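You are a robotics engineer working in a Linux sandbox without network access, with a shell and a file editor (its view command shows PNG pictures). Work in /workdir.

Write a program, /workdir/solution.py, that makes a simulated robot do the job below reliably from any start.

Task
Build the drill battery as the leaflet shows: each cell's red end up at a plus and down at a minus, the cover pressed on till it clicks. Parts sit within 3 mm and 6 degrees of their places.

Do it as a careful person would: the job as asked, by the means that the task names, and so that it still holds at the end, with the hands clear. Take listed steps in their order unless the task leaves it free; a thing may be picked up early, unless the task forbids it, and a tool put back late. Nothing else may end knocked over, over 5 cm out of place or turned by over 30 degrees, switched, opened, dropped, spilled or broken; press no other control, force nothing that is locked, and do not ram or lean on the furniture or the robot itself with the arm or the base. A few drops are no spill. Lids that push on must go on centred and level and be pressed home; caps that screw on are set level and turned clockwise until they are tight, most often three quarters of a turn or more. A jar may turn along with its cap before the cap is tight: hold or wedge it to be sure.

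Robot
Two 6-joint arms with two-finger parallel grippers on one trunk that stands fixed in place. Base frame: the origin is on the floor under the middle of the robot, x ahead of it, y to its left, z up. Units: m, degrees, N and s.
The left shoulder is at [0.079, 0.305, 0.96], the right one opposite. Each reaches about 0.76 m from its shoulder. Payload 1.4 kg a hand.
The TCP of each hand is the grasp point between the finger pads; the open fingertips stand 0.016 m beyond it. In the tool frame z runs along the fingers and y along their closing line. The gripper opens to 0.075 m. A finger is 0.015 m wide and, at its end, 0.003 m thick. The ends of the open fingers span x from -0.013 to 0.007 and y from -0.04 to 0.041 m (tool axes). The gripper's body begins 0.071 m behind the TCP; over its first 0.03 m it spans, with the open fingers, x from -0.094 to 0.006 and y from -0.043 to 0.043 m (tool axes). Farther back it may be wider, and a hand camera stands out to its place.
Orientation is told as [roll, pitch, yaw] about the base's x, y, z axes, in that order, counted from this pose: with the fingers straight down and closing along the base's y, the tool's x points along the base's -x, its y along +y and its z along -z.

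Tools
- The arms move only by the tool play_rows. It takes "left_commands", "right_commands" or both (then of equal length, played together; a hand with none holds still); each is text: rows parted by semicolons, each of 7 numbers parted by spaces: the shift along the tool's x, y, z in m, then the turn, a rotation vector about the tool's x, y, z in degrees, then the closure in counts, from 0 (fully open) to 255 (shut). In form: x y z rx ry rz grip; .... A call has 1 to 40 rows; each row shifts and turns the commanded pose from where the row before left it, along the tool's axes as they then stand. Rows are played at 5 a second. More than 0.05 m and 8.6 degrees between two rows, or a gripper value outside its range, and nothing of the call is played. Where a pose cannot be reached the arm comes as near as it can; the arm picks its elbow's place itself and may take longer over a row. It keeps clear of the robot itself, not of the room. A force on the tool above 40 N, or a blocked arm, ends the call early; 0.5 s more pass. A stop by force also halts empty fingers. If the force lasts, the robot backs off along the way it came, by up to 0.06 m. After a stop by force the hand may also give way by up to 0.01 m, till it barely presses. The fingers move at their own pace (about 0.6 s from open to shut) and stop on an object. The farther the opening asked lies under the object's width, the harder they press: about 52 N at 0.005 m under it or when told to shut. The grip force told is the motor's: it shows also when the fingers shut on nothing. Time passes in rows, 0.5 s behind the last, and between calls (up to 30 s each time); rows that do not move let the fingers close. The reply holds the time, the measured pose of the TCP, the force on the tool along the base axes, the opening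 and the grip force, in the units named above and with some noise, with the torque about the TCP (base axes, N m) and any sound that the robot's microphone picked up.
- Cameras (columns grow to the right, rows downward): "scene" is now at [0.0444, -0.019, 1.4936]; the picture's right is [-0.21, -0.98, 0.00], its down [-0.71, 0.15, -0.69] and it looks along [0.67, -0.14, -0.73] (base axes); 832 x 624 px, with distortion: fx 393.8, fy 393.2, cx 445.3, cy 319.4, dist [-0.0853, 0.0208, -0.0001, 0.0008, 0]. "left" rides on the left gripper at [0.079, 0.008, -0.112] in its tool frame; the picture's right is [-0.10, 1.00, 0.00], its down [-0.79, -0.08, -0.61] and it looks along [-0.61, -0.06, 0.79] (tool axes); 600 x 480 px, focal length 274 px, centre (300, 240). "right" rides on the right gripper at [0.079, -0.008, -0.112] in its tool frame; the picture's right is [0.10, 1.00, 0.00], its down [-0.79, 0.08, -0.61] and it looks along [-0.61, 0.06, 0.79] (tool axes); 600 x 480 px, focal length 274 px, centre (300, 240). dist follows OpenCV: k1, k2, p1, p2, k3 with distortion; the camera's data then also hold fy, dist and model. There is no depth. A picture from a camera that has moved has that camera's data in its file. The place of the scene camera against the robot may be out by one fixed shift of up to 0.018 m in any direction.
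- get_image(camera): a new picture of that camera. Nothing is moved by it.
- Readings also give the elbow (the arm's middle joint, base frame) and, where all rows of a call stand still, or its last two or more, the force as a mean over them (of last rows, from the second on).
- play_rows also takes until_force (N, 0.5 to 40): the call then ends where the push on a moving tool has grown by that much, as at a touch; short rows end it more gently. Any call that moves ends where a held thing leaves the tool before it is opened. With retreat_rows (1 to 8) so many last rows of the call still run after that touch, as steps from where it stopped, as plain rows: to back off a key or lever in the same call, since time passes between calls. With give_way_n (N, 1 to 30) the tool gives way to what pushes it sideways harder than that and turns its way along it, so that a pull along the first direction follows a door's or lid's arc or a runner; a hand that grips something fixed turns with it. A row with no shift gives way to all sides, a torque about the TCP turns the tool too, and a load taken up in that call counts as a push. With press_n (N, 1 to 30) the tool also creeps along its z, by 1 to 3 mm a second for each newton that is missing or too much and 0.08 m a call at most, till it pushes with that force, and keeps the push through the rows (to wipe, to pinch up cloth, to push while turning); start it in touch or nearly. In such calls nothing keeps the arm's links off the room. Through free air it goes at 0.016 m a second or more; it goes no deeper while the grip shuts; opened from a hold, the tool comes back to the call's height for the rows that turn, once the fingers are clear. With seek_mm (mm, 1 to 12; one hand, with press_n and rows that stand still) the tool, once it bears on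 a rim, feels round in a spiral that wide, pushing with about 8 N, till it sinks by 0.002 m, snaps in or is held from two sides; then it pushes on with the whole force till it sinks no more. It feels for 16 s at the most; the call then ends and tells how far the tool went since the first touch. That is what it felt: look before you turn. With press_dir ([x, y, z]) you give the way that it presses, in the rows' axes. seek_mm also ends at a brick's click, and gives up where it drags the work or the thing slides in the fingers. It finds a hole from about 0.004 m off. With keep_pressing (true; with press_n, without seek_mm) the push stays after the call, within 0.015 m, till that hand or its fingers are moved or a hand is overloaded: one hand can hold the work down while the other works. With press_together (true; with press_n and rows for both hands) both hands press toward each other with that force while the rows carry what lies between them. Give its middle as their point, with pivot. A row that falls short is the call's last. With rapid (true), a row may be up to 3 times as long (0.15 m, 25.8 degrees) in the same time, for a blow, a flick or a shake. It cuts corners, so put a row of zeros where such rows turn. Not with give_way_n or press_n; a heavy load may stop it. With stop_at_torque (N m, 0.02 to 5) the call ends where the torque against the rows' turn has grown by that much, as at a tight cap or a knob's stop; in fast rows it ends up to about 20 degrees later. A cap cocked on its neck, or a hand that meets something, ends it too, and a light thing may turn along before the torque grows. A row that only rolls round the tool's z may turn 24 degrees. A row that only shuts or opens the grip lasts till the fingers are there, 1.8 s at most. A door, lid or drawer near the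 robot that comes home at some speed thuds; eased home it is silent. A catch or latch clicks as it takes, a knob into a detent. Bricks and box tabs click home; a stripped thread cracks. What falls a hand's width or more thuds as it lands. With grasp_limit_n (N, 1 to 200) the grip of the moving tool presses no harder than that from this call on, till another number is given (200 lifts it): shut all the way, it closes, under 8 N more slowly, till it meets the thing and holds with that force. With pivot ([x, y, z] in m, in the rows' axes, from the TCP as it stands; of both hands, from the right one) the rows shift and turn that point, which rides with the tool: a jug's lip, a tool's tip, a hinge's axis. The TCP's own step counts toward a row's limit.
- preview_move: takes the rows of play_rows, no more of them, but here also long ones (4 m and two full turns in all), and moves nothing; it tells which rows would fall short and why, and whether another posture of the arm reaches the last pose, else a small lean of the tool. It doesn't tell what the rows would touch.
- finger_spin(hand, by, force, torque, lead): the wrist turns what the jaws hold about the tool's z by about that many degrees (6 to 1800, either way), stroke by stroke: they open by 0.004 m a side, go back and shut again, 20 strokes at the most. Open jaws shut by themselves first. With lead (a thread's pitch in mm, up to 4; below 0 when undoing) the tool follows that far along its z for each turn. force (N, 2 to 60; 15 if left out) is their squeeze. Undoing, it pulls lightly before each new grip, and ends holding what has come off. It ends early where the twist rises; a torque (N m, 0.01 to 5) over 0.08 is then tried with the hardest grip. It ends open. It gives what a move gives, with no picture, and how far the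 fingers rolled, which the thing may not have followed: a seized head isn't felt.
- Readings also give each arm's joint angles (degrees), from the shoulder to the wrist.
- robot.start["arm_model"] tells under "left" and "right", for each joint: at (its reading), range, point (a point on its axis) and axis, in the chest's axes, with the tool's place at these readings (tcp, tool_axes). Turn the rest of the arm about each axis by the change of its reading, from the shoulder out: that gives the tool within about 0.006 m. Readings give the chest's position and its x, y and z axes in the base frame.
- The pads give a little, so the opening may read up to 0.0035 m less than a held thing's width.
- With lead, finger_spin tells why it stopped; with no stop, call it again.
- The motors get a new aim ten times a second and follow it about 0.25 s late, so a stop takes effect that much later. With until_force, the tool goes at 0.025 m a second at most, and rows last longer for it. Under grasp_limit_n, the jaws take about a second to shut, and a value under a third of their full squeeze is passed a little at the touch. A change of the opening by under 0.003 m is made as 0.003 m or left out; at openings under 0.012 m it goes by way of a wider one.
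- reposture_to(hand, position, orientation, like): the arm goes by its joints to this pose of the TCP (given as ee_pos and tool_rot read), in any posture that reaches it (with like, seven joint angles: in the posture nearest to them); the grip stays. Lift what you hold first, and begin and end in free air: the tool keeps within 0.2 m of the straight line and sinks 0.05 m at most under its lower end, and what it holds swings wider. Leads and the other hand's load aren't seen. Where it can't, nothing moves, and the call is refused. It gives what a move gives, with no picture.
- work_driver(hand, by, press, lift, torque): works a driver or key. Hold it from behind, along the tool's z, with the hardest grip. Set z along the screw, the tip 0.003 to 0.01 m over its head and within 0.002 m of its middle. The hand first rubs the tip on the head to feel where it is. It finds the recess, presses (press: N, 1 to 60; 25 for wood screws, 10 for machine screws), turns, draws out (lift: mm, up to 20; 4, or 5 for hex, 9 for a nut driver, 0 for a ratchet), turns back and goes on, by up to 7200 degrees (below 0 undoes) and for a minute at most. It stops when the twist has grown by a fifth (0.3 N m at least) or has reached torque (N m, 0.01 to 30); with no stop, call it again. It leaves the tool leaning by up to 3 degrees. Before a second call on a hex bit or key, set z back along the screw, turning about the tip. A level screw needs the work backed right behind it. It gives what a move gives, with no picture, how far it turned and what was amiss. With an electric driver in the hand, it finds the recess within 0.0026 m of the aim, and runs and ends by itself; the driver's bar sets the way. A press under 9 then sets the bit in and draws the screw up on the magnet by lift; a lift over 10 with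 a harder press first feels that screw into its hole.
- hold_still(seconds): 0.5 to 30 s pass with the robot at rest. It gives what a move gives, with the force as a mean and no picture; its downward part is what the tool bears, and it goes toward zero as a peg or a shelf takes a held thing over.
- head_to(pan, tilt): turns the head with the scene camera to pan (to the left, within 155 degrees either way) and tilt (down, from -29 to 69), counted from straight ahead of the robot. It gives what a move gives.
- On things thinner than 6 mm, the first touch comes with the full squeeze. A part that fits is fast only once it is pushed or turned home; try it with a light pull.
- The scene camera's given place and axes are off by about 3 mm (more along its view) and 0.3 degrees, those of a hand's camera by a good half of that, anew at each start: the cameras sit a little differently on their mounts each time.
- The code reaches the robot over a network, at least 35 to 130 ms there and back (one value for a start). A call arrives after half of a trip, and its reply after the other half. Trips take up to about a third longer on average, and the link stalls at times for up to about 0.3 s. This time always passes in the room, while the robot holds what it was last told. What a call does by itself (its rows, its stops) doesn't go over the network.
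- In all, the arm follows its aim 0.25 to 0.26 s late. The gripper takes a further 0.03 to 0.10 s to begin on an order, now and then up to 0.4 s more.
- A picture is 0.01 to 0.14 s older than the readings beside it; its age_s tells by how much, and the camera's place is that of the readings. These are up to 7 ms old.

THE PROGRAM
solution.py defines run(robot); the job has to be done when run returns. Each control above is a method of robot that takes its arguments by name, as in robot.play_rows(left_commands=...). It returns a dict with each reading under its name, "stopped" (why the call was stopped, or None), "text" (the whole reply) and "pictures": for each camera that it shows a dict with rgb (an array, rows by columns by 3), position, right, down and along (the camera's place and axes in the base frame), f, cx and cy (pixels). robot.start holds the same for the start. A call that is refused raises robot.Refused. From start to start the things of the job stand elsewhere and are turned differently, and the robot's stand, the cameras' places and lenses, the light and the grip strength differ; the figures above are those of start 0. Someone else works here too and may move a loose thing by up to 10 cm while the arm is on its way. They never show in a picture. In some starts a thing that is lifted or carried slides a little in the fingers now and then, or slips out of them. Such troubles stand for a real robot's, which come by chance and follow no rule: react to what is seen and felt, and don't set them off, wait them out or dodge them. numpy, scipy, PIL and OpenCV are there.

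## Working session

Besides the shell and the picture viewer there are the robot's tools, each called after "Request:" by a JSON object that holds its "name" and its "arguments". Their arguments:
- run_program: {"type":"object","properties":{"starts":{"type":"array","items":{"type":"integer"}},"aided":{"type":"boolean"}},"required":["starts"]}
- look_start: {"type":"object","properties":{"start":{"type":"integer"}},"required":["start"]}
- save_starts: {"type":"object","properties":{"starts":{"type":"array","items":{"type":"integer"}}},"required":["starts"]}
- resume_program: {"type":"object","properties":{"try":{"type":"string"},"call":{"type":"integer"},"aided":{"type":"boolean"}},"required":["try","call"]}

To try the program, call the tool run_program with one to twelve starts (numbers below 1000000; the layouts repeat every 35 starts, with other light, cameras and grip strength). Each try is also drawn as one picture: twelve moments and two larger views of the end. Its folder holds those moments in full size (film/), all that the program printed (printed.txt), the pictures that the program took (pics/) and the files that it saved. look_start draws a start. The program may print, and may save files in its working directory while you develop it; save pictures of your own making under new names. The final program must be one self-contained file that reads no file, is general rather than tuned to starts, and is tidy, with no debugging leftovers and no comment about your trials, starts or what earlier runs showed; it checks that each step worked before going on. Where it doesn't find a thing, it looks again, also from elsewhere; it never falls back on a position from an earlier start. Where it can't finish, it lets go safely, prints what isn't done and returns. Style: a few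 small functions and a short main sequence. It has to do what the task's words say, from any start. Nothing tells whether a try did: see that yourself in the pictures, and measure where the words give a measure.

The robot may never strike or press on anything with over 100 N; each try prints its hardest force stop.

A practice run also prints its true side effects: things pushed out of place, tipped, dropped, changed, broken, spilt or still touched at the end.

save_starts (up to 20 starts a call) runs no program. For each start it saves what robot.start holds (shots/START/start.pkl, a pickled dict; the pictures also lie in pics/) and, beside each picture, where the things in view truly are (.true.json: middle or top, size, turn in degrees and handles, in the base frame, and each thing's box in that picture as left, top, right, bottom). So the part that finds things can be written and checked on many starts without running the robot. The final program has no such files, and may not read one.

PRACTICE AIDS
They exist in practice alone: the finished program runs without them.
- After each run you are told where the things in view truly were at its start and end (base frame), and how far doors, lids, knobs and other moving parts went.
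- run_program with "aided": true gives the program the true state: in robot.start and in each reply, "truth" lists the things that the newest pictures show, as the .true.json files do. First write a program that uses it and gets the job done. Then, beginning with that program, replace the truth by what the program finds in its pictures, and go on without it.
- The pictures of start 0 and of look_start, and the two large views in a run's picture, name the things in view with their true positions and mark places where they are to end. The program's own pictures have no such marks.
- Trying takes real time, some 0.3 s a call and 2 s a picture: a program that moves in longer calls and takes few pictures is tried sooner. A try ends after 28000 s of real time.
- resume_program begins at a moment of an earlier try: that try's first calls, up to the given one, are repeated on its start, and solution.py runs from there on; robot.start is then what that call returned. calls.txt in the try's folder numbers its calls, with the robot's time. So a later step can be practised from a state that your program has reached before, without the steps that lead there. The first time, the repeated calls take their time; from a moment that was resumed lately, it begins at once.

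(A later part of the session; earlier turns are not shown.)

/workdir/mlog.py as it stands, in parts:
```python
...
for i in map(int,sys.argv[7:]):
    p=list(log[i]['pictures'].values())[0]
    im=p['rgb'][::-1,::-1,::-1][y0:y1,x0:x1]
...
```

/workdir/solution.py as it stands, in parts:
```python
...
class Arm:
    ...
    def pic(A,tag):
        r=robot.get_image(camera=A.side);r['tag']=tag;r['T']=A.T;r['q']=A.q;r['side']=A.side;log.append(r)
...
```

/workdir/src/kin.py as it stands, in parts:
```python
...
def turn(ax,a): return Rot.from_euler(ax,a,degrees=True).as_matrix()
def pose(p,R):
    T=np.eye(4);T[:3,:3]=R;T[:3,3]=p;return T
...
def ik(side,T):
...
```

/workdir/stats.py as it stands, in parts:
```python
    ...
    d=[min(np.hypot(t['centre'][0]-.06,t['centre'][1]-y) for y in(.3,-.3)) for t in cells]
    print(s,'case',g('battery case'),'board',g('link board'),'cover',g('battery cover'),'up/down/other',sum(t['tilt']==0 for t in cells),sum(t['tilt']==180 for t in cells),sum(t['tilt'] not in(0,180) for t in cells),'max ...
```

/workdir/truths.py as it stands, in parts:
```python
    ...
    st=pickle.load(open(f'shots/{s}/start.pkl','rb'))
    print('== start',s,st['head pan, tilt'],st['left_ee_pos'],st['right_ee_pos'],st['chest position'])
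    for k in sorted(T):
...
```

View /workdir/v/a.png

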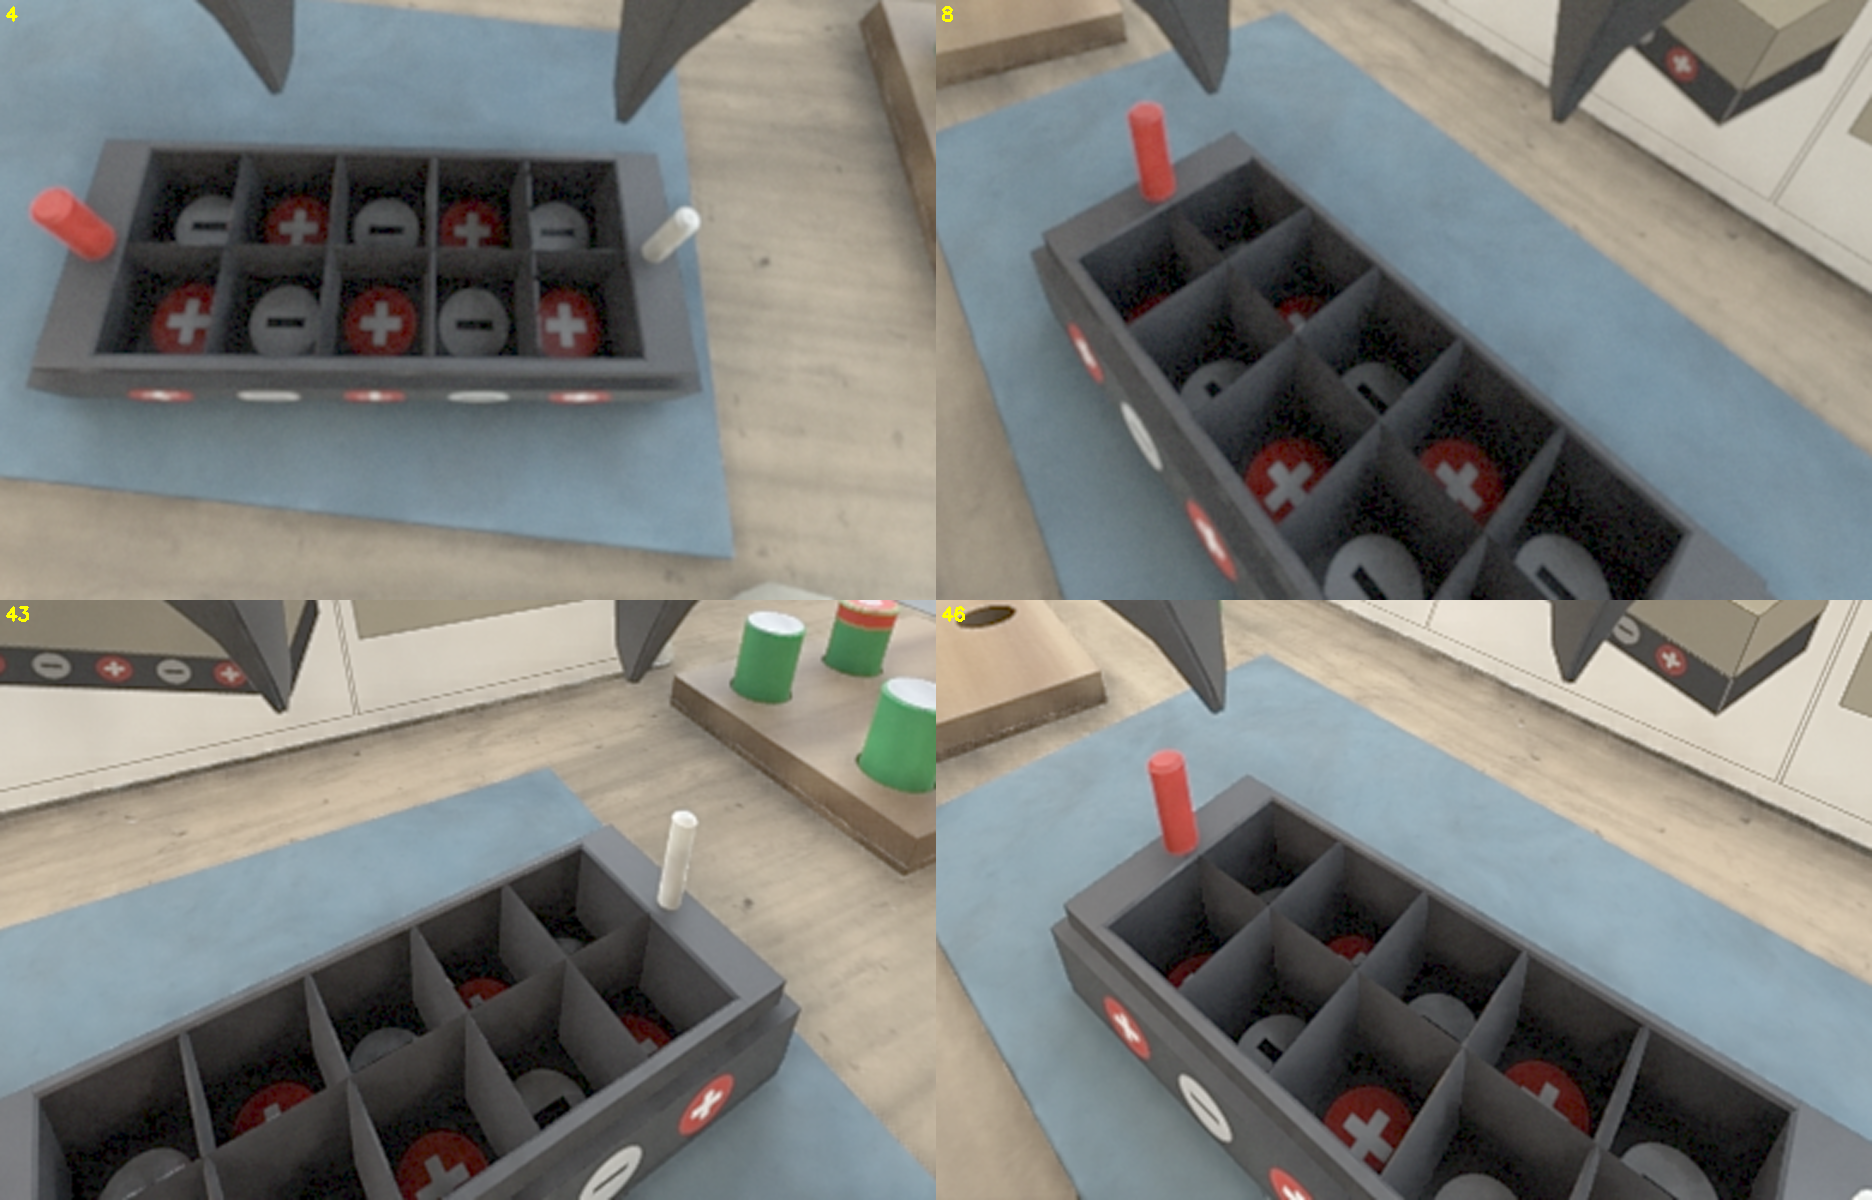

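View /workdir/v/b.png

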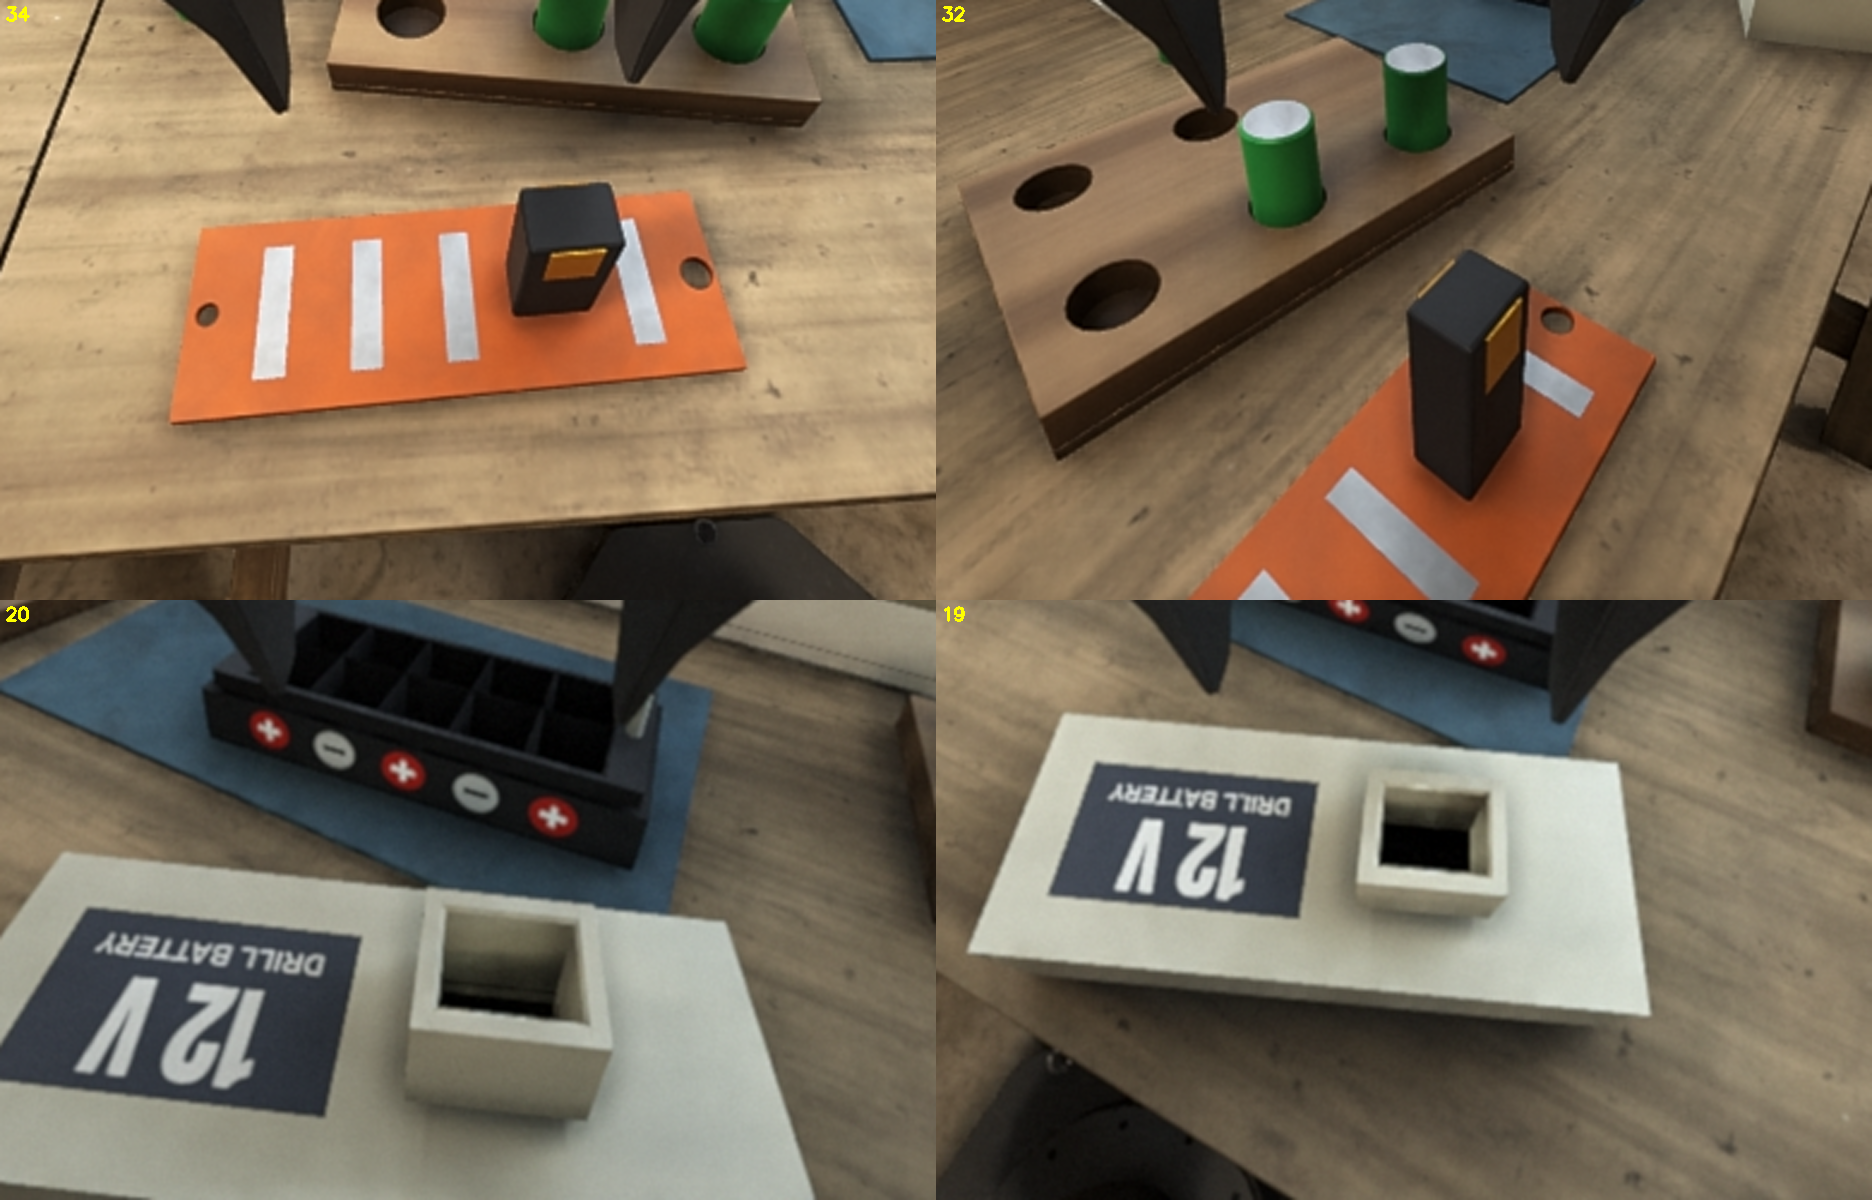

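```bash
cd /workdir; cat > src/vis.py <<'E'
from collections import namedtuple
from scipy.ndimage import map_coordinates
inv=np.linalg.inv
def shift(x=0.0,y=0.0,z=0.0): return pose([x,y,z],np.eye(3))
def carry(T,P): return np.asarray(P)@T[:3,:3].T+T[:3,3]
def unit(v): return v/(np.linalg.norm(v,axis=-1,keepdims=True)+1e-12)
def nudge(d): return pose(d[:3],Rot.from_rotvec(d[3:]).as_matrix())

BLACK,PIT,GREY,WHITE,RED=(42,42,46),(14,14,16),(70,72,76),(200,200,205),(190,35,35)
GREEN,ORANGE,BEIGE,SLATE,BENCH=(30,125,55),(205,95,40),(200,200,185),(65,68,85),(125,115,100)
Solid=namedtuple('Solid','round frame half colour')

def box(x,y,z,colour):
    lo,hi=np.array([x,y,z]).T/1000
    return Solid(False,shift(*(lo+hi)/2),np.abs(hi-lo)/2,colour)
def rod(x,y,z,width,colour,R=np.eye(3)):
    return Solid(True,pose(np.array([x,y,np.mean(z)])/1000,R),np.array([width,width,z[1]-z[0]])/2000,colour)
def placed(shape,T): return [s._replace(frame=T@s.frame) for s in shape]

def cast(solids,eye,rays):
    """Distance to, and shaded colour of, the first solid on each ray."""
    depth,colour=np.full(len(rays),np.inf),np.tile(np.array(BENCH,float),(len(rays),1))
    for s in solids:
        o,d=carry(inv(s.frame),eye),rays@s.frame[:3,:3]+1e-12
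        a,b=(-s.half-o)/d,(s.half-o)/d
        near,far=np.minimum(a,b),np.maximum(a,b)
        if s.round:
            dd=(d[:,:2]**2).sum(1);mid=-d[:,:2]@o[:2]/dd
            root=mid**2-(o[:2]@o[:2]-s.half[0]**2)/dd
            chord=np.sqrt(np.abs(root))*np.sign(root)
            near[:,:2],far[:,:2]=(mid-chord)[:,None],(mid+chord)[:,None]
        t=near.max(1);hit=(t<far.min(1))&(t>0)&(t<depth)
        depth[hit]=t[hit]
        colour[hit]=np.outer(np.where(near[hit,2]==t[hit],1,0.65),s.colour)
    return depth,colour

def outline(s,eye,gap):
    """Points along a solid's edges, and the edges' directions there."""
    def line(a,b):
        n=int(np.linalg.norm(b-a)/gap+0.37)
        return a+np.outer((np.arange(n)+0.5)/max(n,1),b-a),np.tile(unit(b-a),(n,1))
    h=s.half;parts=[]
    if s.round:
        a=np.linspace(0,2*np.pi,int(2*np.pi*h[0]/gap+0.37)+2,endpoint=False)
        ring=np.c_[np.cos(a),np.sin(a),0*a]
        parts=[(ring*h+[0,0,z],np.cross([0,0,1],ring)) for z in ([h[2],-h[2]] if h[2]>2e-4 else [0])]
        e=carry(inv(s.frame),eye)
        for side in (1,-1):
            a=np.arctan2(e[1],e[0])+side*np.arccos(min(1,h[0]/np.hypot(e[0],e[1])))
            parts.append(line(h*[np.cos(a),np.sin(a),-1],h*[np.cos(a),np.sin(a),1]))
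    else:
        for k in range(3):
            for u,v in ((1,1),(1,-1),(-1,1),(-1,-1)):
                a,b=np.roll([-1,u,v],k),np.roll([1,u,v],k)
                if h[2]>2e-4 or a[2]>0: parts.append(line(h*a,h*b))
    return carry(s.frame,np.vstack([p for p,_ in parts])),np.vstack([t for _,t in parts])@s.frame[:3,:3].T

class View:
    def __init__(self,pic,pose_=None):
        R=Rot.from_matrix(np.c_[pic['right'],pic['down'],pic['along']]).as_matrix()
        self.pose=pose(pic['position'],R)
        self.f=np.array([pic['f'],pic.get('fy',pic['f'])]);self.c=np.array([pic['cx'],pic['cy']])-0.5
        rgb=pic['rgb']
        if 'dist' in pic:
            K=np.array([[self.f[0],0,self.c[0]],[0,self.f[1],self.c[1]],[0,0,1]])
            rgb=cv2.undistort(rgb,K,np.array(pic['dist']))
        self.rgb=rgb.astype(np.float32);self.free=np.ones(rgb.shape[:2],np.uint8)
        self.free[:4]=self.free[-4:]=self.free[:,:4]=self.free[:,-4:]=0
        self.slopes={}
    def pixels(self,P): return P[...,:2]/np.maximum(P[...,2:],1e-3)*self.f+self.c
    def rays(self,uv): return unit(np.concatenate([(uv-self.c)/self.f,np.ones_like(uv[...,:1])],-1))
    def at(self,image,uv):
        u,v=np.rint(uv[...,0]).astype(int),np.rint(uv[...,1]).astype(int)
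        return image[v.clip(0,image.shape[0]-1),u.clip(0,image.shape[1]-1)]
    def sample(self,uv):
        return cv2.remap(self.rgb,uv.astype(np.float32),None,cv2.INTER_CUBIC,borderMode=cv2.BORDER_REPLICATE)
    def slope(self,blur):
        if blur not in self.slopes:
            L=cv2.GaussianBlur(np.log(self.rgb+20),(0,0),blur)
            self.slopes[blur]=np.concatenate(np.gradient(L,axis=(1,0)),2)*(2.5*np.hypot(blur,1))*self.free[...,None]
        return self.slopes[blur]

Edges=namedtuple('Edges','index points tangents change')
def normals(view,T,P,D):
    X=carry(T,P);uv=view.pixels(X)
    t=unit(view.pixels(X+1e-4*D@T[:3,:3].T)-uv)
    return uv,np.c_[-t[:,1],t[:,0]]
def all_edges(shape,T,gap):
    eye=inv(T)[:3,3]
    return [np.vstack(a) for a in zip(*[outline(s,eye,gap) for s in shape])]
def edges(view,shape,T,others=(),gap=0.002):
    """The shape's edge points that show at pose T (camera frame), with the colour change across each."""
    P,D=all_edges(shape,T,gap)
    uv,n=normals(view,T,P,D)
    X=carry(T,P);far=np.linalg.norm(X,axis=1)
    solids=placed(shape,T)+[s._replace(colour=(0,0,0)) for s in others]
    i=np.flatnonzero((view.at(view.free,uv)>0)&(X[:,2]>0.02))
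    i=i[cast(solids,np.zeros(3),unit(X[i]))[0]>far[i]-4e-4]
    offsets=np.array([-1.8,-0.3,0.3,1.8])[:,None,None]
    colour=cast(solids,np.zeros(3),view.rays(uv[i]+offsets*n[i]).reshape(-1,3))[1].reshape(4,-1,3)
    L=np.log(colour+20);change=L[2]-L[1]
    clean=(np.abs(L[0]-L[1]).max(1)<0.5)&(np.abs(L[3]-L[2]).max(1)<0.5)&(colour.min((0,2))>0)
    keep=clean&(np.linalg.norm(change,axis=1)>0.25)
    return Edges(i[keep],P[i[keep]],D[i[keep]],change[keep])

def measure(view,e,T,reach):
    """For each edge point, how far along its normal the picture's edge lies, and how plain it is."""
    uv,n=normals(view,T,e.points,e.tangents)
    steps=np.arange(-reach-2,reach+2.01,0.5)
    grid=uv[:,None]+steps[:,None]*n[:,None]
    side=np.c_[n[:,1],-n[:,0]][:,None]
    rgb=np.maximum(sum(view.sample(grid+k*side) for k in (-1.2,0,1.2))/3,0)
    L=np.einsum('nsc,nc->ns',np.log(rgb+20),unit(e.change))
    rise=L[:,6:-2]-L[:,2:-6]
    rows=np.arange(len(uv));k=np.argmax(np.minimum(rise,0.6)*(1-0.5*(steps[4:-4]/reach)**2)+0.05*rise,1)
    for _ in range(3):
        part=rgb[rows[:,None],k[:,None]+np.arange(9)]
        gain=np.einsum('nsc,nc->ns',np.diff(part,axis=1),unit(part[:,7]-part[:,1]))
        gain=np.maximum(gain-0.25*gain.max(1,keepdims=True),0)+1e-6
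        at=k+gain@(np.arange(8)-3.5)/gain.sum(1)
        k=np.clip(np.rint(at).astype(int),0,rise.shape[1]-1)
    plain=np.clip(rise[rows,k]/np.minimum(0.5*np.linalg.norm(e.change,axis=1),0.5),0,1)
    return uv+(at*0.5-reach)[:,None]*n,n,plain

def fit(view,shape,T,others=(),slack=(.02,.02,.02,.2,.2,.2),reaches=(6,4,3,2,2),prior=None,gap=0.002):
    """Refines pose T on the picture's edges; gives the pose, the share of edges found and their count."""
    prior=T if prior is None else prior
    stiff=1/np.array(slack)**2
    for k,reach in enumerate(reaches):
        if k%2==0: e=edges(view,shape,T,others,gap)
        if len(e.points)<12: return T,0.0,0
        goal,n,plain=measure(view,e,T,reach)
        for scale in (reach/2,reach/3,reach/5):
            miss=lambda T:((goal-view.pixels(carry(T,e.points)))*n).sum(1)
            r=miss(T);J=np.stack([(r-miss(T@nudge(d*1e-5)))/1e-5 for d in np.eye(6)],1)
            w=plain**2/(1+(r/scale)**2)**2
            back=inv(T)@prior;back=np.r_[back[:3,3],Rot.from_matrix(back[:3,:3]).as_rotvec()]
            T=T@nudge(np.linalg.solve(J.T*w@J+np.diag(stiff),J.T@(w*r)+stiff*back))
    return T,float(np.mean(plain*np.exp(-(miss(T)/0.9)**2))),len(r)

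def search(view,shape,guesses,span,others=(),blur=2.0,gap=0.004,keep=3):
    """Slides each guessed pose over the picture by up to span pixels; gives the best poses."""
    steps=np.arange(-span,span+1,blur);grid=np.stack(np.meshgrid(steps,steps),-1).reshape(-1,1,2)
    found=[]
    for T in guesses:
        e=edges(view,shape,T,others,gap)
        if len(e.points)<8: continue
        uv,n=normals(view,T,e.points,e.tangents)
        want=(n[:,:,None]*unit(e.change)[:,None]).reshape(-1,6)
        score=np.tanh(np.einsum('gnc,nc->gn',view.at(view.slope(blur),uv+grid),want)/0.5).sum(1)/(len(uv)+10)
        mid=uv.mean(0);a,b=view.rays(np.array([mid,mid+grid[score.argmax(),0]]))
        found.append((score.max(),nudge(np.r_[0,0,0,np.cross(a,b)])@T))
    return [T for _,T in sorted(found,key=lambda f:-f[0])[:keep]]
E
cat > dev.py <<'E'
exec(open('/workdir/src/kin.py').read());exec(open('/workdir/src/vis.py').read())
def draw(view,items,crop=None,k=3,gam=0.6,flip=True):
    im=cv2.resize((255*(view.rgb/255)**gam).astype(np.uint8)[:,:,::-1],None,fx=k,fy=k,interpolation=cv2.INTER_CUBIC)
    im[cv2.resize(view.free,None,fx=k,fy=k,interpolation=0)==0]//=2
    U=[]
    for shape,T,*o in items:
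        e=edges(view,shape,T,*o);uv=view.pixels(carry(T,e.points));U.append(uv)
        for p in uv: cv2.circle(im,tuple(np.rint(((p+.5)*k-.5)*4).astype(int)),4,(0,255,255),-1,cv2.LINE_AA,2)
    if crop:
        U=np.vstack(U);c=((U.min(0)+U.max(0))/2*k).astype(int) if len(U) else np.array([300*k,240*k]);w,h=crop[0]*k,crop[1]*k
        x=np.clip(c[0]-w//2,0,im.shape[1]-w);y=np.clip(c[1]-h//2,0,im.shape[0]-h);im=im[y:y+h,x:x+w]
    return im[::-1,::-1].copy() if flip else im
def sheet(ims,cols,out='/workdir/v/a.png'):
    ims=list(ims)
    while len(ims)%cols: ims.append(np.zeros_like(ims[0]))
    cv2.imwrite(out,np.vstack([np.hstack(ims[i:i+cols]) for i in range(0,len(ims),cols)]))
def truepose(t): return pose([t['centre'][0],t['centre'][1],t['foot_top_z'][0]],turn('z',t['yaw']))
E
cat > cal.py <<'E'
from dev import *
import sys
from scipy.optimize import least_squares
SIDE=turn('x',90)
def case(d):
    s=[box((-77,77),(-d['w'],d['w']),(0,d['h0']),BLACK)._replace() ] if 0 else []
    for g in(1,-1):
        s+=[box((-77,77),(g*d['iy'],g*d['w']),(0,d['h0']),BLACK),box((g*d['ix'],g*77),(-d['w'],d['w']),(0,d['h0']),BLACK),
            box((-d['ux'],d['ux']),(g*d['iy'],g*d['uy']),(d['h0'],d['h1']),BLACK),box((g*d['ix'],g*d['ux']),(-d['uy'],d['uy']),(d['h0'],d['h1']),BLACK)]
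        s.append(box((-d['ix'],d['ix']),(g*(d['iy']-.01),g*d['iy']),(0,d['h1']-.01),PIT))
        s.append(box((g*(d['ix']-.01),g*d['ix']),(-d['iy'],d['iy']),(0,d['h1']-.01),PIT))
        for k in range(5):
            plus=(k%2==0)==(g<0)
            s.append(rod((k-2)*d['sp'],g*(d['w']+d['so']),(d['sz']-.05,d['sz']+.05),d['sd'],RED if plus else WHITE,SIDE))
            s.append(rod((k-2)*d['p'],g*d['py'],(d['fz']-.1,d['fz']),d['fd'],(110,20,20) if plus else GREY))
    s+=[box((-d['ix'],d['ix']),(-d['iy'],d['iy']),(0,d['fz']-.1),PIT),box((-d['ix'],d['ix']),(-.6,.6),(0,d['h1']-1),PIT)]
    s+=[box((k*d['p']-.6,k*d['p']+.6),(-d['iy'],d['iy']),(0,d['h1']-1),PIT) for k in(-1.5,-.5,.5,1.5)]
    s+=[rod(-d['rx'],0,(d['h1'],d['rh']),d['rd'],RED),rod(d['wx'],0,(d['h1'],d['wh']),d['wd'],(250,250,250))]
    return s
DC=dict(w=30,h0=21,h1=28,iy=25,ix=62.5,ux=74.5,uy=27.5,sp=25,so=0.1,sz=10.5,sd=14,p=25,py=12.5,fz=3,fd=20,rx=68,wx=68,rh=55.5,wh=55.5,rd=7,wd=4.5)
def board(d):
    s=[box((-73.5,73.5),(-d['w'],d['w']),(0,d['t']),ORANGE),box((d['b0'],d['b1']),(-d['bw'],d['bw']),(d['t'],d['bh']),BLACK)]
    s+=[box((k*d['p']-d['sw'],k*d['p']+d['sw']),(-d['sl'],d['sl']),(d['t'],d['t']+.1),WHITE) for k in(-2,0,1,2)]
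    s+=[box((d['g0'],d['g1']),(g*d['bw'],g*(d['bw']+.5)),(d['gz0'],d['gz1']),(200,130,30)) for g in (1,-1)]
    s+=[rod(-d['rx'],0,(d['t'],d['t']+.1),d['rd'],(90,75,55)),rod(d['wx'],0,(d['t'],d['t']+.1),d['wd'],(90,75,55))]
    return s
DB=dict(w=25,t=2,b0=-35,b1=-15,bw=8,bh=50,p=25,sw=4,sl=18,g0=-31,g1=-19,gz0=34,gz1=48,rx=68,wx=68,rd=9,wd=6)
def cover(d):
    s=[box((-77,77),(-d['w'],d['w']),(0,d['h']),BEIGE),box((d['c0'],d['c1']),(-d['cw'],d['cw']),(d['h'],d['H']),BEIGE),
       box((d['i0'],d['i1']),(-d['iw'],d['iw']),(d['H'],d['H']+.1),(120,120,105)),box((d['l0'],d['l1']),(-d['lw'],d['lw']),(d['h'],d['h']+.1),SLATE)]
    return s
DV=dict(w=30,h=40,H=60,c0=-39,c1=-11,cw=12.5,i0=-36,i1=-14,iw=9.5,l0=2,l1=60,lw=20)
M={'battery case':(case,DC),'link board':(board,DB),'battery cover':(cover,DV)}
def mask(v,side):
    for poly in ([(95,141),(170,60),(238,100),(238,260),(229,292),(200,262),(130,200)],[(530,135),(440,60),(366,100),(366,265),(374,292),(400,265),(480,200)],[(100,0),(500,0),(500,152),(100,152)]):
        cv2.fillConvexPoly(v.free,np.array([599,479])-np.array(poly),0)
        if side=='left': cv2.fillConvexPoly(v.free,np.array([599,479])-np.array(poly)+[20,0],0)
if __name__=='__main__':
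    name=sys.argv[1];fn,d=M[name];fixed=sys.argv[2:]
    log=pickle.load(open('runs/005_start18/log.pkl','rb'))
    tr=truepose([t for t in log[0]['truth']+log[20]['truth']+log[30]['truth'] if t['name']==name][0])
    V=[]
    for i,r in enumerate(log):
        if r['tag']!=name and not(name=='battery case' and i in(15,17,18,20,22,23,25)):continue
        v=View(r['pictures'][r['side']]);mask(v,r['side'])
        T0=inv(v.pose)@tr
        G=[shift(*(T0[:3,3]*s))@T0@nudge(np.r_[0,0,0,0,0,np.radians(a)]) for a in(-4,0,4) for s in(-.06,0,.06)]
        res=[fit(v,fn(d),T,prior=T0) for T in search(v,fn(d),G,40)]
        T,sc,n=max(res,key=lambda r:r[1]);V.append([v,T,i,sc])
    keys=[k for k in d if k not in fixed]
    for it in range(5):
        A=np.zeros((len(keys),len(keys)));b=np.zeros(len(keys))
        for rec in V:
            v,T=rec[:2];T,sc,n=fit(v,fn(d),T,reaches=(5,3,2));rec[1]=T;rec[3]=sc
            if sc<0.25:continue
            e=edges(v,fn(d),T);goal,n,plain=measure(v,e,T,[6,5,3,2,2][it])
            miss=lambda T,P:((goal-v.pixels(carry(T,P)))*n).sum(1)
            r=miss(T,e.points);w=plain**2/(1+(r/[4,2,1,.6,.6][it])**2)**2
            J=np.stack([(r-miss(T@nudge(x*1e-5),e.points))/1e-5 for x in np.eye(6)],1)
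            K=np.stack([(r-miss(T,all_edges(fn({**d,k:d[k]+1e-5}),T,0.002)[0][e.index]))/1e-5 for k in keys],1)
            K=K-J@np.linalg.solve(J.T*w@J,J.T*w@K)
            A+=K.T*w@K;b+=K.T@(w*r)
        x=np.linalg.solve(A+np.eye(len(keys))*.5,b)
        for k,dx in zip(keys,x):d[k]+=dx
        print({k:round(float(d[k]),2) for k in keys},np.mean([r[3] for r in V]))
    print(np.sqrt(np.diag(np.linalg.inv(A+np.eye(len(keys))*.01))).round(2))
    for v,T,i,sc in V:
        E=inv(log[i]['T'])@v.pose;Tt=tr@inv(T)@inv(E)
        print(i,log[i]['side'],round(sc,2),'tcp err',np.round((Tt[:3,3]-log[i]['T'][:3,3])*1000,1),np.round(Rot.from_matrix(Tt[:3,:3]@log[i]['T'][:3,:3].T).as_rotvec(degrees=True),1),'q',log[i]['q'].round(0),'dq',(ik(log[i]['side'],Tt)-log[i]['q']).round(1) if ik(log[i]['side'],Tt) is not None else '')
    sheet([draw(v,[(fn(d),T)],(400,260),2) for v,T,i,sc in V[1::len(V)//6][:6]],2)
E
time python3 cal.py 'battery case'
```

```text
{'w': 29.82, 'h0': 22.1, 'h1': 29.09, 'iy': 24.58, 'ix': 61.81, 'ux': 74.22, 'uy': 27.16, 'sp': 25.01, 'so': 0.49, 'sz': 12.53, 'sd': 14.62, 'p': 24.97, 'py': 12.55, 'fz': 2.71, 'fd': 19.07, 'rx': 68.26, 'wx': 67.79, 'rh': 55.02, 'wh': 54.99, 'rd': 7.66, 'wd': 4.93} 0.5361713206113041
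{'w': 29.97, 'h0': 22.41, 'h1': 29.34, 'iy': 24.53, 'ix': 61.74, 'ux': 74.17, 'uy': 27.1, 'sp': 25.04, 'so': 0.48, 'sz': 12.88, 'sd': 14.85, 'p': 25.03, 'py': 12.56, 'fz': 3.07, 'fd': 18.69, 'rx': 68.22, 'wx': 67.87, 'rh': 54.92, 'wh': 54.78, 'rd': 7.83, 'wd': 5.11} 0.6301082521873731
{'w': 30.0, 'h0': 22.46, 'h1': 29.46, 'iy': 24.51, 'ix': 61.73, 'ux': 74.15, 'uy': 27.06, 'sp': 25.06, 'so': 0.46, 'sz': 12.96, 'sd': 14.95, 'p': 25.03, 'py': 12.55, 'fz': 3.46, 'fd': 18.52, 'rx': 68.2, 'wx': 67.91, 'rh': 54.76, 'wh': 54.61, 'rd': 7.9, 'wd': 5.19} 0.6538289505533195
{'w': 30.01, 'h0': 22.46, 'h1': 29.52, 'iy': 24.5, 'ix': 61.72, 'ux': 74.14, 'uy': 27.04, 'sp': 25.06, 'so': 0.44, 'sz': 13.0, 'sd': 15.01, 'p': 25.03, 'py': 12.54, 'fz': 3.65, 'fd': 18.46, 'rx': 68.19, 'wx': 67.92, 'rh': 54.72, 'wh': 54.59, 'rd': 7.94, 'wd': 5.24} 0.6576788078943506
{'w': 30.01, 'h0': 22.47, 'h1': 29.55, 'iy': 24.5, 'ix': 61.71, 'ux': 74.14, 'uy': 27.03, 'sp': 25.07, 'so': 0.43, 'sz': 13.0, 'sd': 15.04, 'p': 25.03, 'py': 12.54, 'fz': 3.75, 'fd': 18.43, 'rx': 68.19, 'wx': 67.94, 'rh': 54.69, 'wh': 54.57, 'rd': 7.96, 'wd': 5.26} 0.6596753749392528
[0.02 0.11 0.08 0.02 0.03 0.05 0.02 0.04 0.04 0.11 0.07 0.02 0.02 0.11 0.04 0.06 0.06 0.15 0.15 0.06 0.06]
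0 right 0.75 tcp err [-1.8 -4.4 -0.7] [-2.4  0.6 -0.8] q [24. 41. 82. 58. 90. 69.] dq [ 0.2  0.7 -1.1  2.1  2.   1.1]
1 right 0.67 tcp err [-0.4 -5.  -1.7] [-2.8  1.  -0.9] q [27. 40. 86. 56. 90. 72.] dq [ 0.2  1.4 -2.   2.9  2.   1.3]
2 right 0.61 tcp err [-0.9 -5.6 -2.3] [-2.7  0.8 -0.9] q [ 34.  36.  91.  50. 114.  78.] dq [ 0.2  1.7 -2.   2.9  1.8  1.1]
3 right 0.73 tcp err [-0.6 -5.1 -0.1] [-2.9  0.6 -0.7] q [30. 55. 55. 69. 91. 31.] dq [ 0.2  1.7 -3.1  3.3  2.2  1. ]
4 right 0.6 tcp err [ 0.4 -7.  -1. ] [-2.8  1.  -0.8] q [32. 52. 66. 64. 91. 32.] dq [-0.2  1.8 -2.8  3.4  1.8  0.7]
5 right 0.62 tcp err [-1.5 -6.7 -4.2] [-2.4  1.2 -0.9] q [ 36.  35.  94.  32. 104.  33.] dq [-0.1  1.3 -1.5  2.7  1.4  0.4]
6 right 0.71 tcp err [ 2.1 -8.1 -0.6] [-3.3  0.1 -0.9] q [39. 63. 44. 75. 91. -6.] dq [-0.1  2.7 -4.5  4.1  2.5  0.8]
7 right 0.68 tcp err [ 1.7 -7.4 -0.5] [-3.2  0.5 -0.7] q [39. 55. 60. 67. 91. -6.] dq [-0.1  2.2 -3.5  3.7  2.2  0.7]
8 right 0.61 tcp err [ 0.4 -9.3 -5.1] [-2.3  1.3 -1. ] q [38. 35. 94. 27. 88. -6.] dq [-0.5  1.2 -1.3  2.5  1.1 -0.1]
9 right 0.69 tcp err [ 3.6 -8.2 -0.6] [-3.5 -1.  -0.9] q [ 47.  51.  64.  65.  90. -43.] dq [-0.   1.7 -2.1  2.5  3.   1. ]
10 right 0.68 tcp err [ 3.1 -7.9 -0.4] [-3.4 -0.7 -0.8] q [ 45.  48.  72.  61.  90. -45.] dq [-0.   1.6 -2.   2.4  2.9  0.9]
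11 right 0.73 tcp err [ 1.2 -9.9 -4.7] [-2.8  0.1 -1. ] q [ 40.  35.  93.  37.  72. -47.] dq [-0.2  0.7 -0.3  1.4  2.2  0.3]
12 right 0.66 tcp err [ 5.4 -7.6 -1.8] [-4.2 -0.8 -0.9] q [ 51.  39.  85.  56.  90. -74.] dq [ 0.   2.5 -3.1  3.3  3.2  1. ]
13 right 0.67 tcp err [ 4.4 -6.5 -0.4] [-3.7 -0.6 -0.6] q [ 48.  39.  88.  55.  90. -77.] dq [ 0.1  2.1 -2.7  2.9  2.9  0.8]
14 right 0.58 tcp err [ 4.2 -9.6 -2.5] [-3.6  0.2 -0.6] q [ 40.  35.  91.  52.  66. -84.] dq [-0.3  1.6 -2.4  3.2  2.5  0.3]
15 right 0.64 tcp err [-0.  -4.8 -0.1] [-2.   1.6 -0.4] q [ 28.  22. 112.  46.  90.  58.] dq [-0.2  1.5 -2.   2.9  1.1  0.2]
17 right 0.67 tcp err [ 0.7 -7.6 -1.6] [-2.   1.3 -0.3] q [ 41.  13. 124.  35. 114.  69.] dq [-0.8  1.1 -1.1  2.   0.6 -0.6]
18 right 0.53 tcp err [ 2.7 -8.6 -0.3] [-2.4  1.3 -0.5] q [39. 32. 96. 52. 90. 19.] dq [-0.9  1.7 -2.2  3.   1.1 -0.3]
20 right 0.66 tcp err [  2.5 -10.2  -4.1] [-2.3  1.6 -0.9] q [ 43.  13. 125.  20.  99.  21.] dq [-1.3  1.5 -1.4  2.6  0.4 -0.6]
22 right 0.65 tcp err [ 4.6 -9.2  0.8] [-3.3  0.6 -0.7] q [ 50.  28. 104.  48.  90. -20.] dq [-0.8  1.8 -2.3  3.3  1.7 -0.1]
23 right 0.63 tcp err [  3.5 -10.5  -4.2] [-3.1  1.2 -0.9] q [ 46.  13. 125.  20.  81. -21.] dq [-1.1  1.7 -1.7  3.2  1.1 -0.5]
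25 right 0.56 tcp err [  7.6 -10.3  -1.1] [-2.2  0.1 -0.3] q [ 58.  20. 116.  44.  90. -62.] dq [-1.6  1.  -0.7  1.5  1.1 -1.3]
42 left 0.73 tcp err [-8.8 -1.2 -2.1] [-2.6 -1.9  2. ] q [ 49.  50.  66.  45.  74. -38.] dq [ 0.9 -4.6  9.6 -9.1  0.8  2.9]
43 left 0.63 tcp err [-9.  -5.2 -1.2] [-3.1 -1.   1.3] q [ 47.  50.  68.  40. 100.  24.] dq [ 0.8 -3.3  6.8 -6.1 -0.3  2.5]
44 left 0.72 tcp err [-5.6 -5.4 -1.9] [-2.4 -2.6  1.9] q [36. 54. 58. 68. 90. 80.] dq [ 0.8 -4.8  9.5 -8.1 -0.3  2.7]
45 left 0.68 tcp err [-5.2 -5.3 -2.6] [-2.1 -2.3  2.1] q [38. 54. 60. 67. 90. 83.] dq [ 0.8 -4.   8.2 -7.2 -0.2  2.9]
46 left 0.73 tcp err [-5.5 -6.4 -4.1] [-2.8 -2.3  2.1] q [ 45.  53.  60.  67. 115.  90.] dq [ 0.9 -3.   6.4 -5.7 -0.3  3.4]
real	1m25.730s
user	1m23.841s
sys	0m1.960s
```

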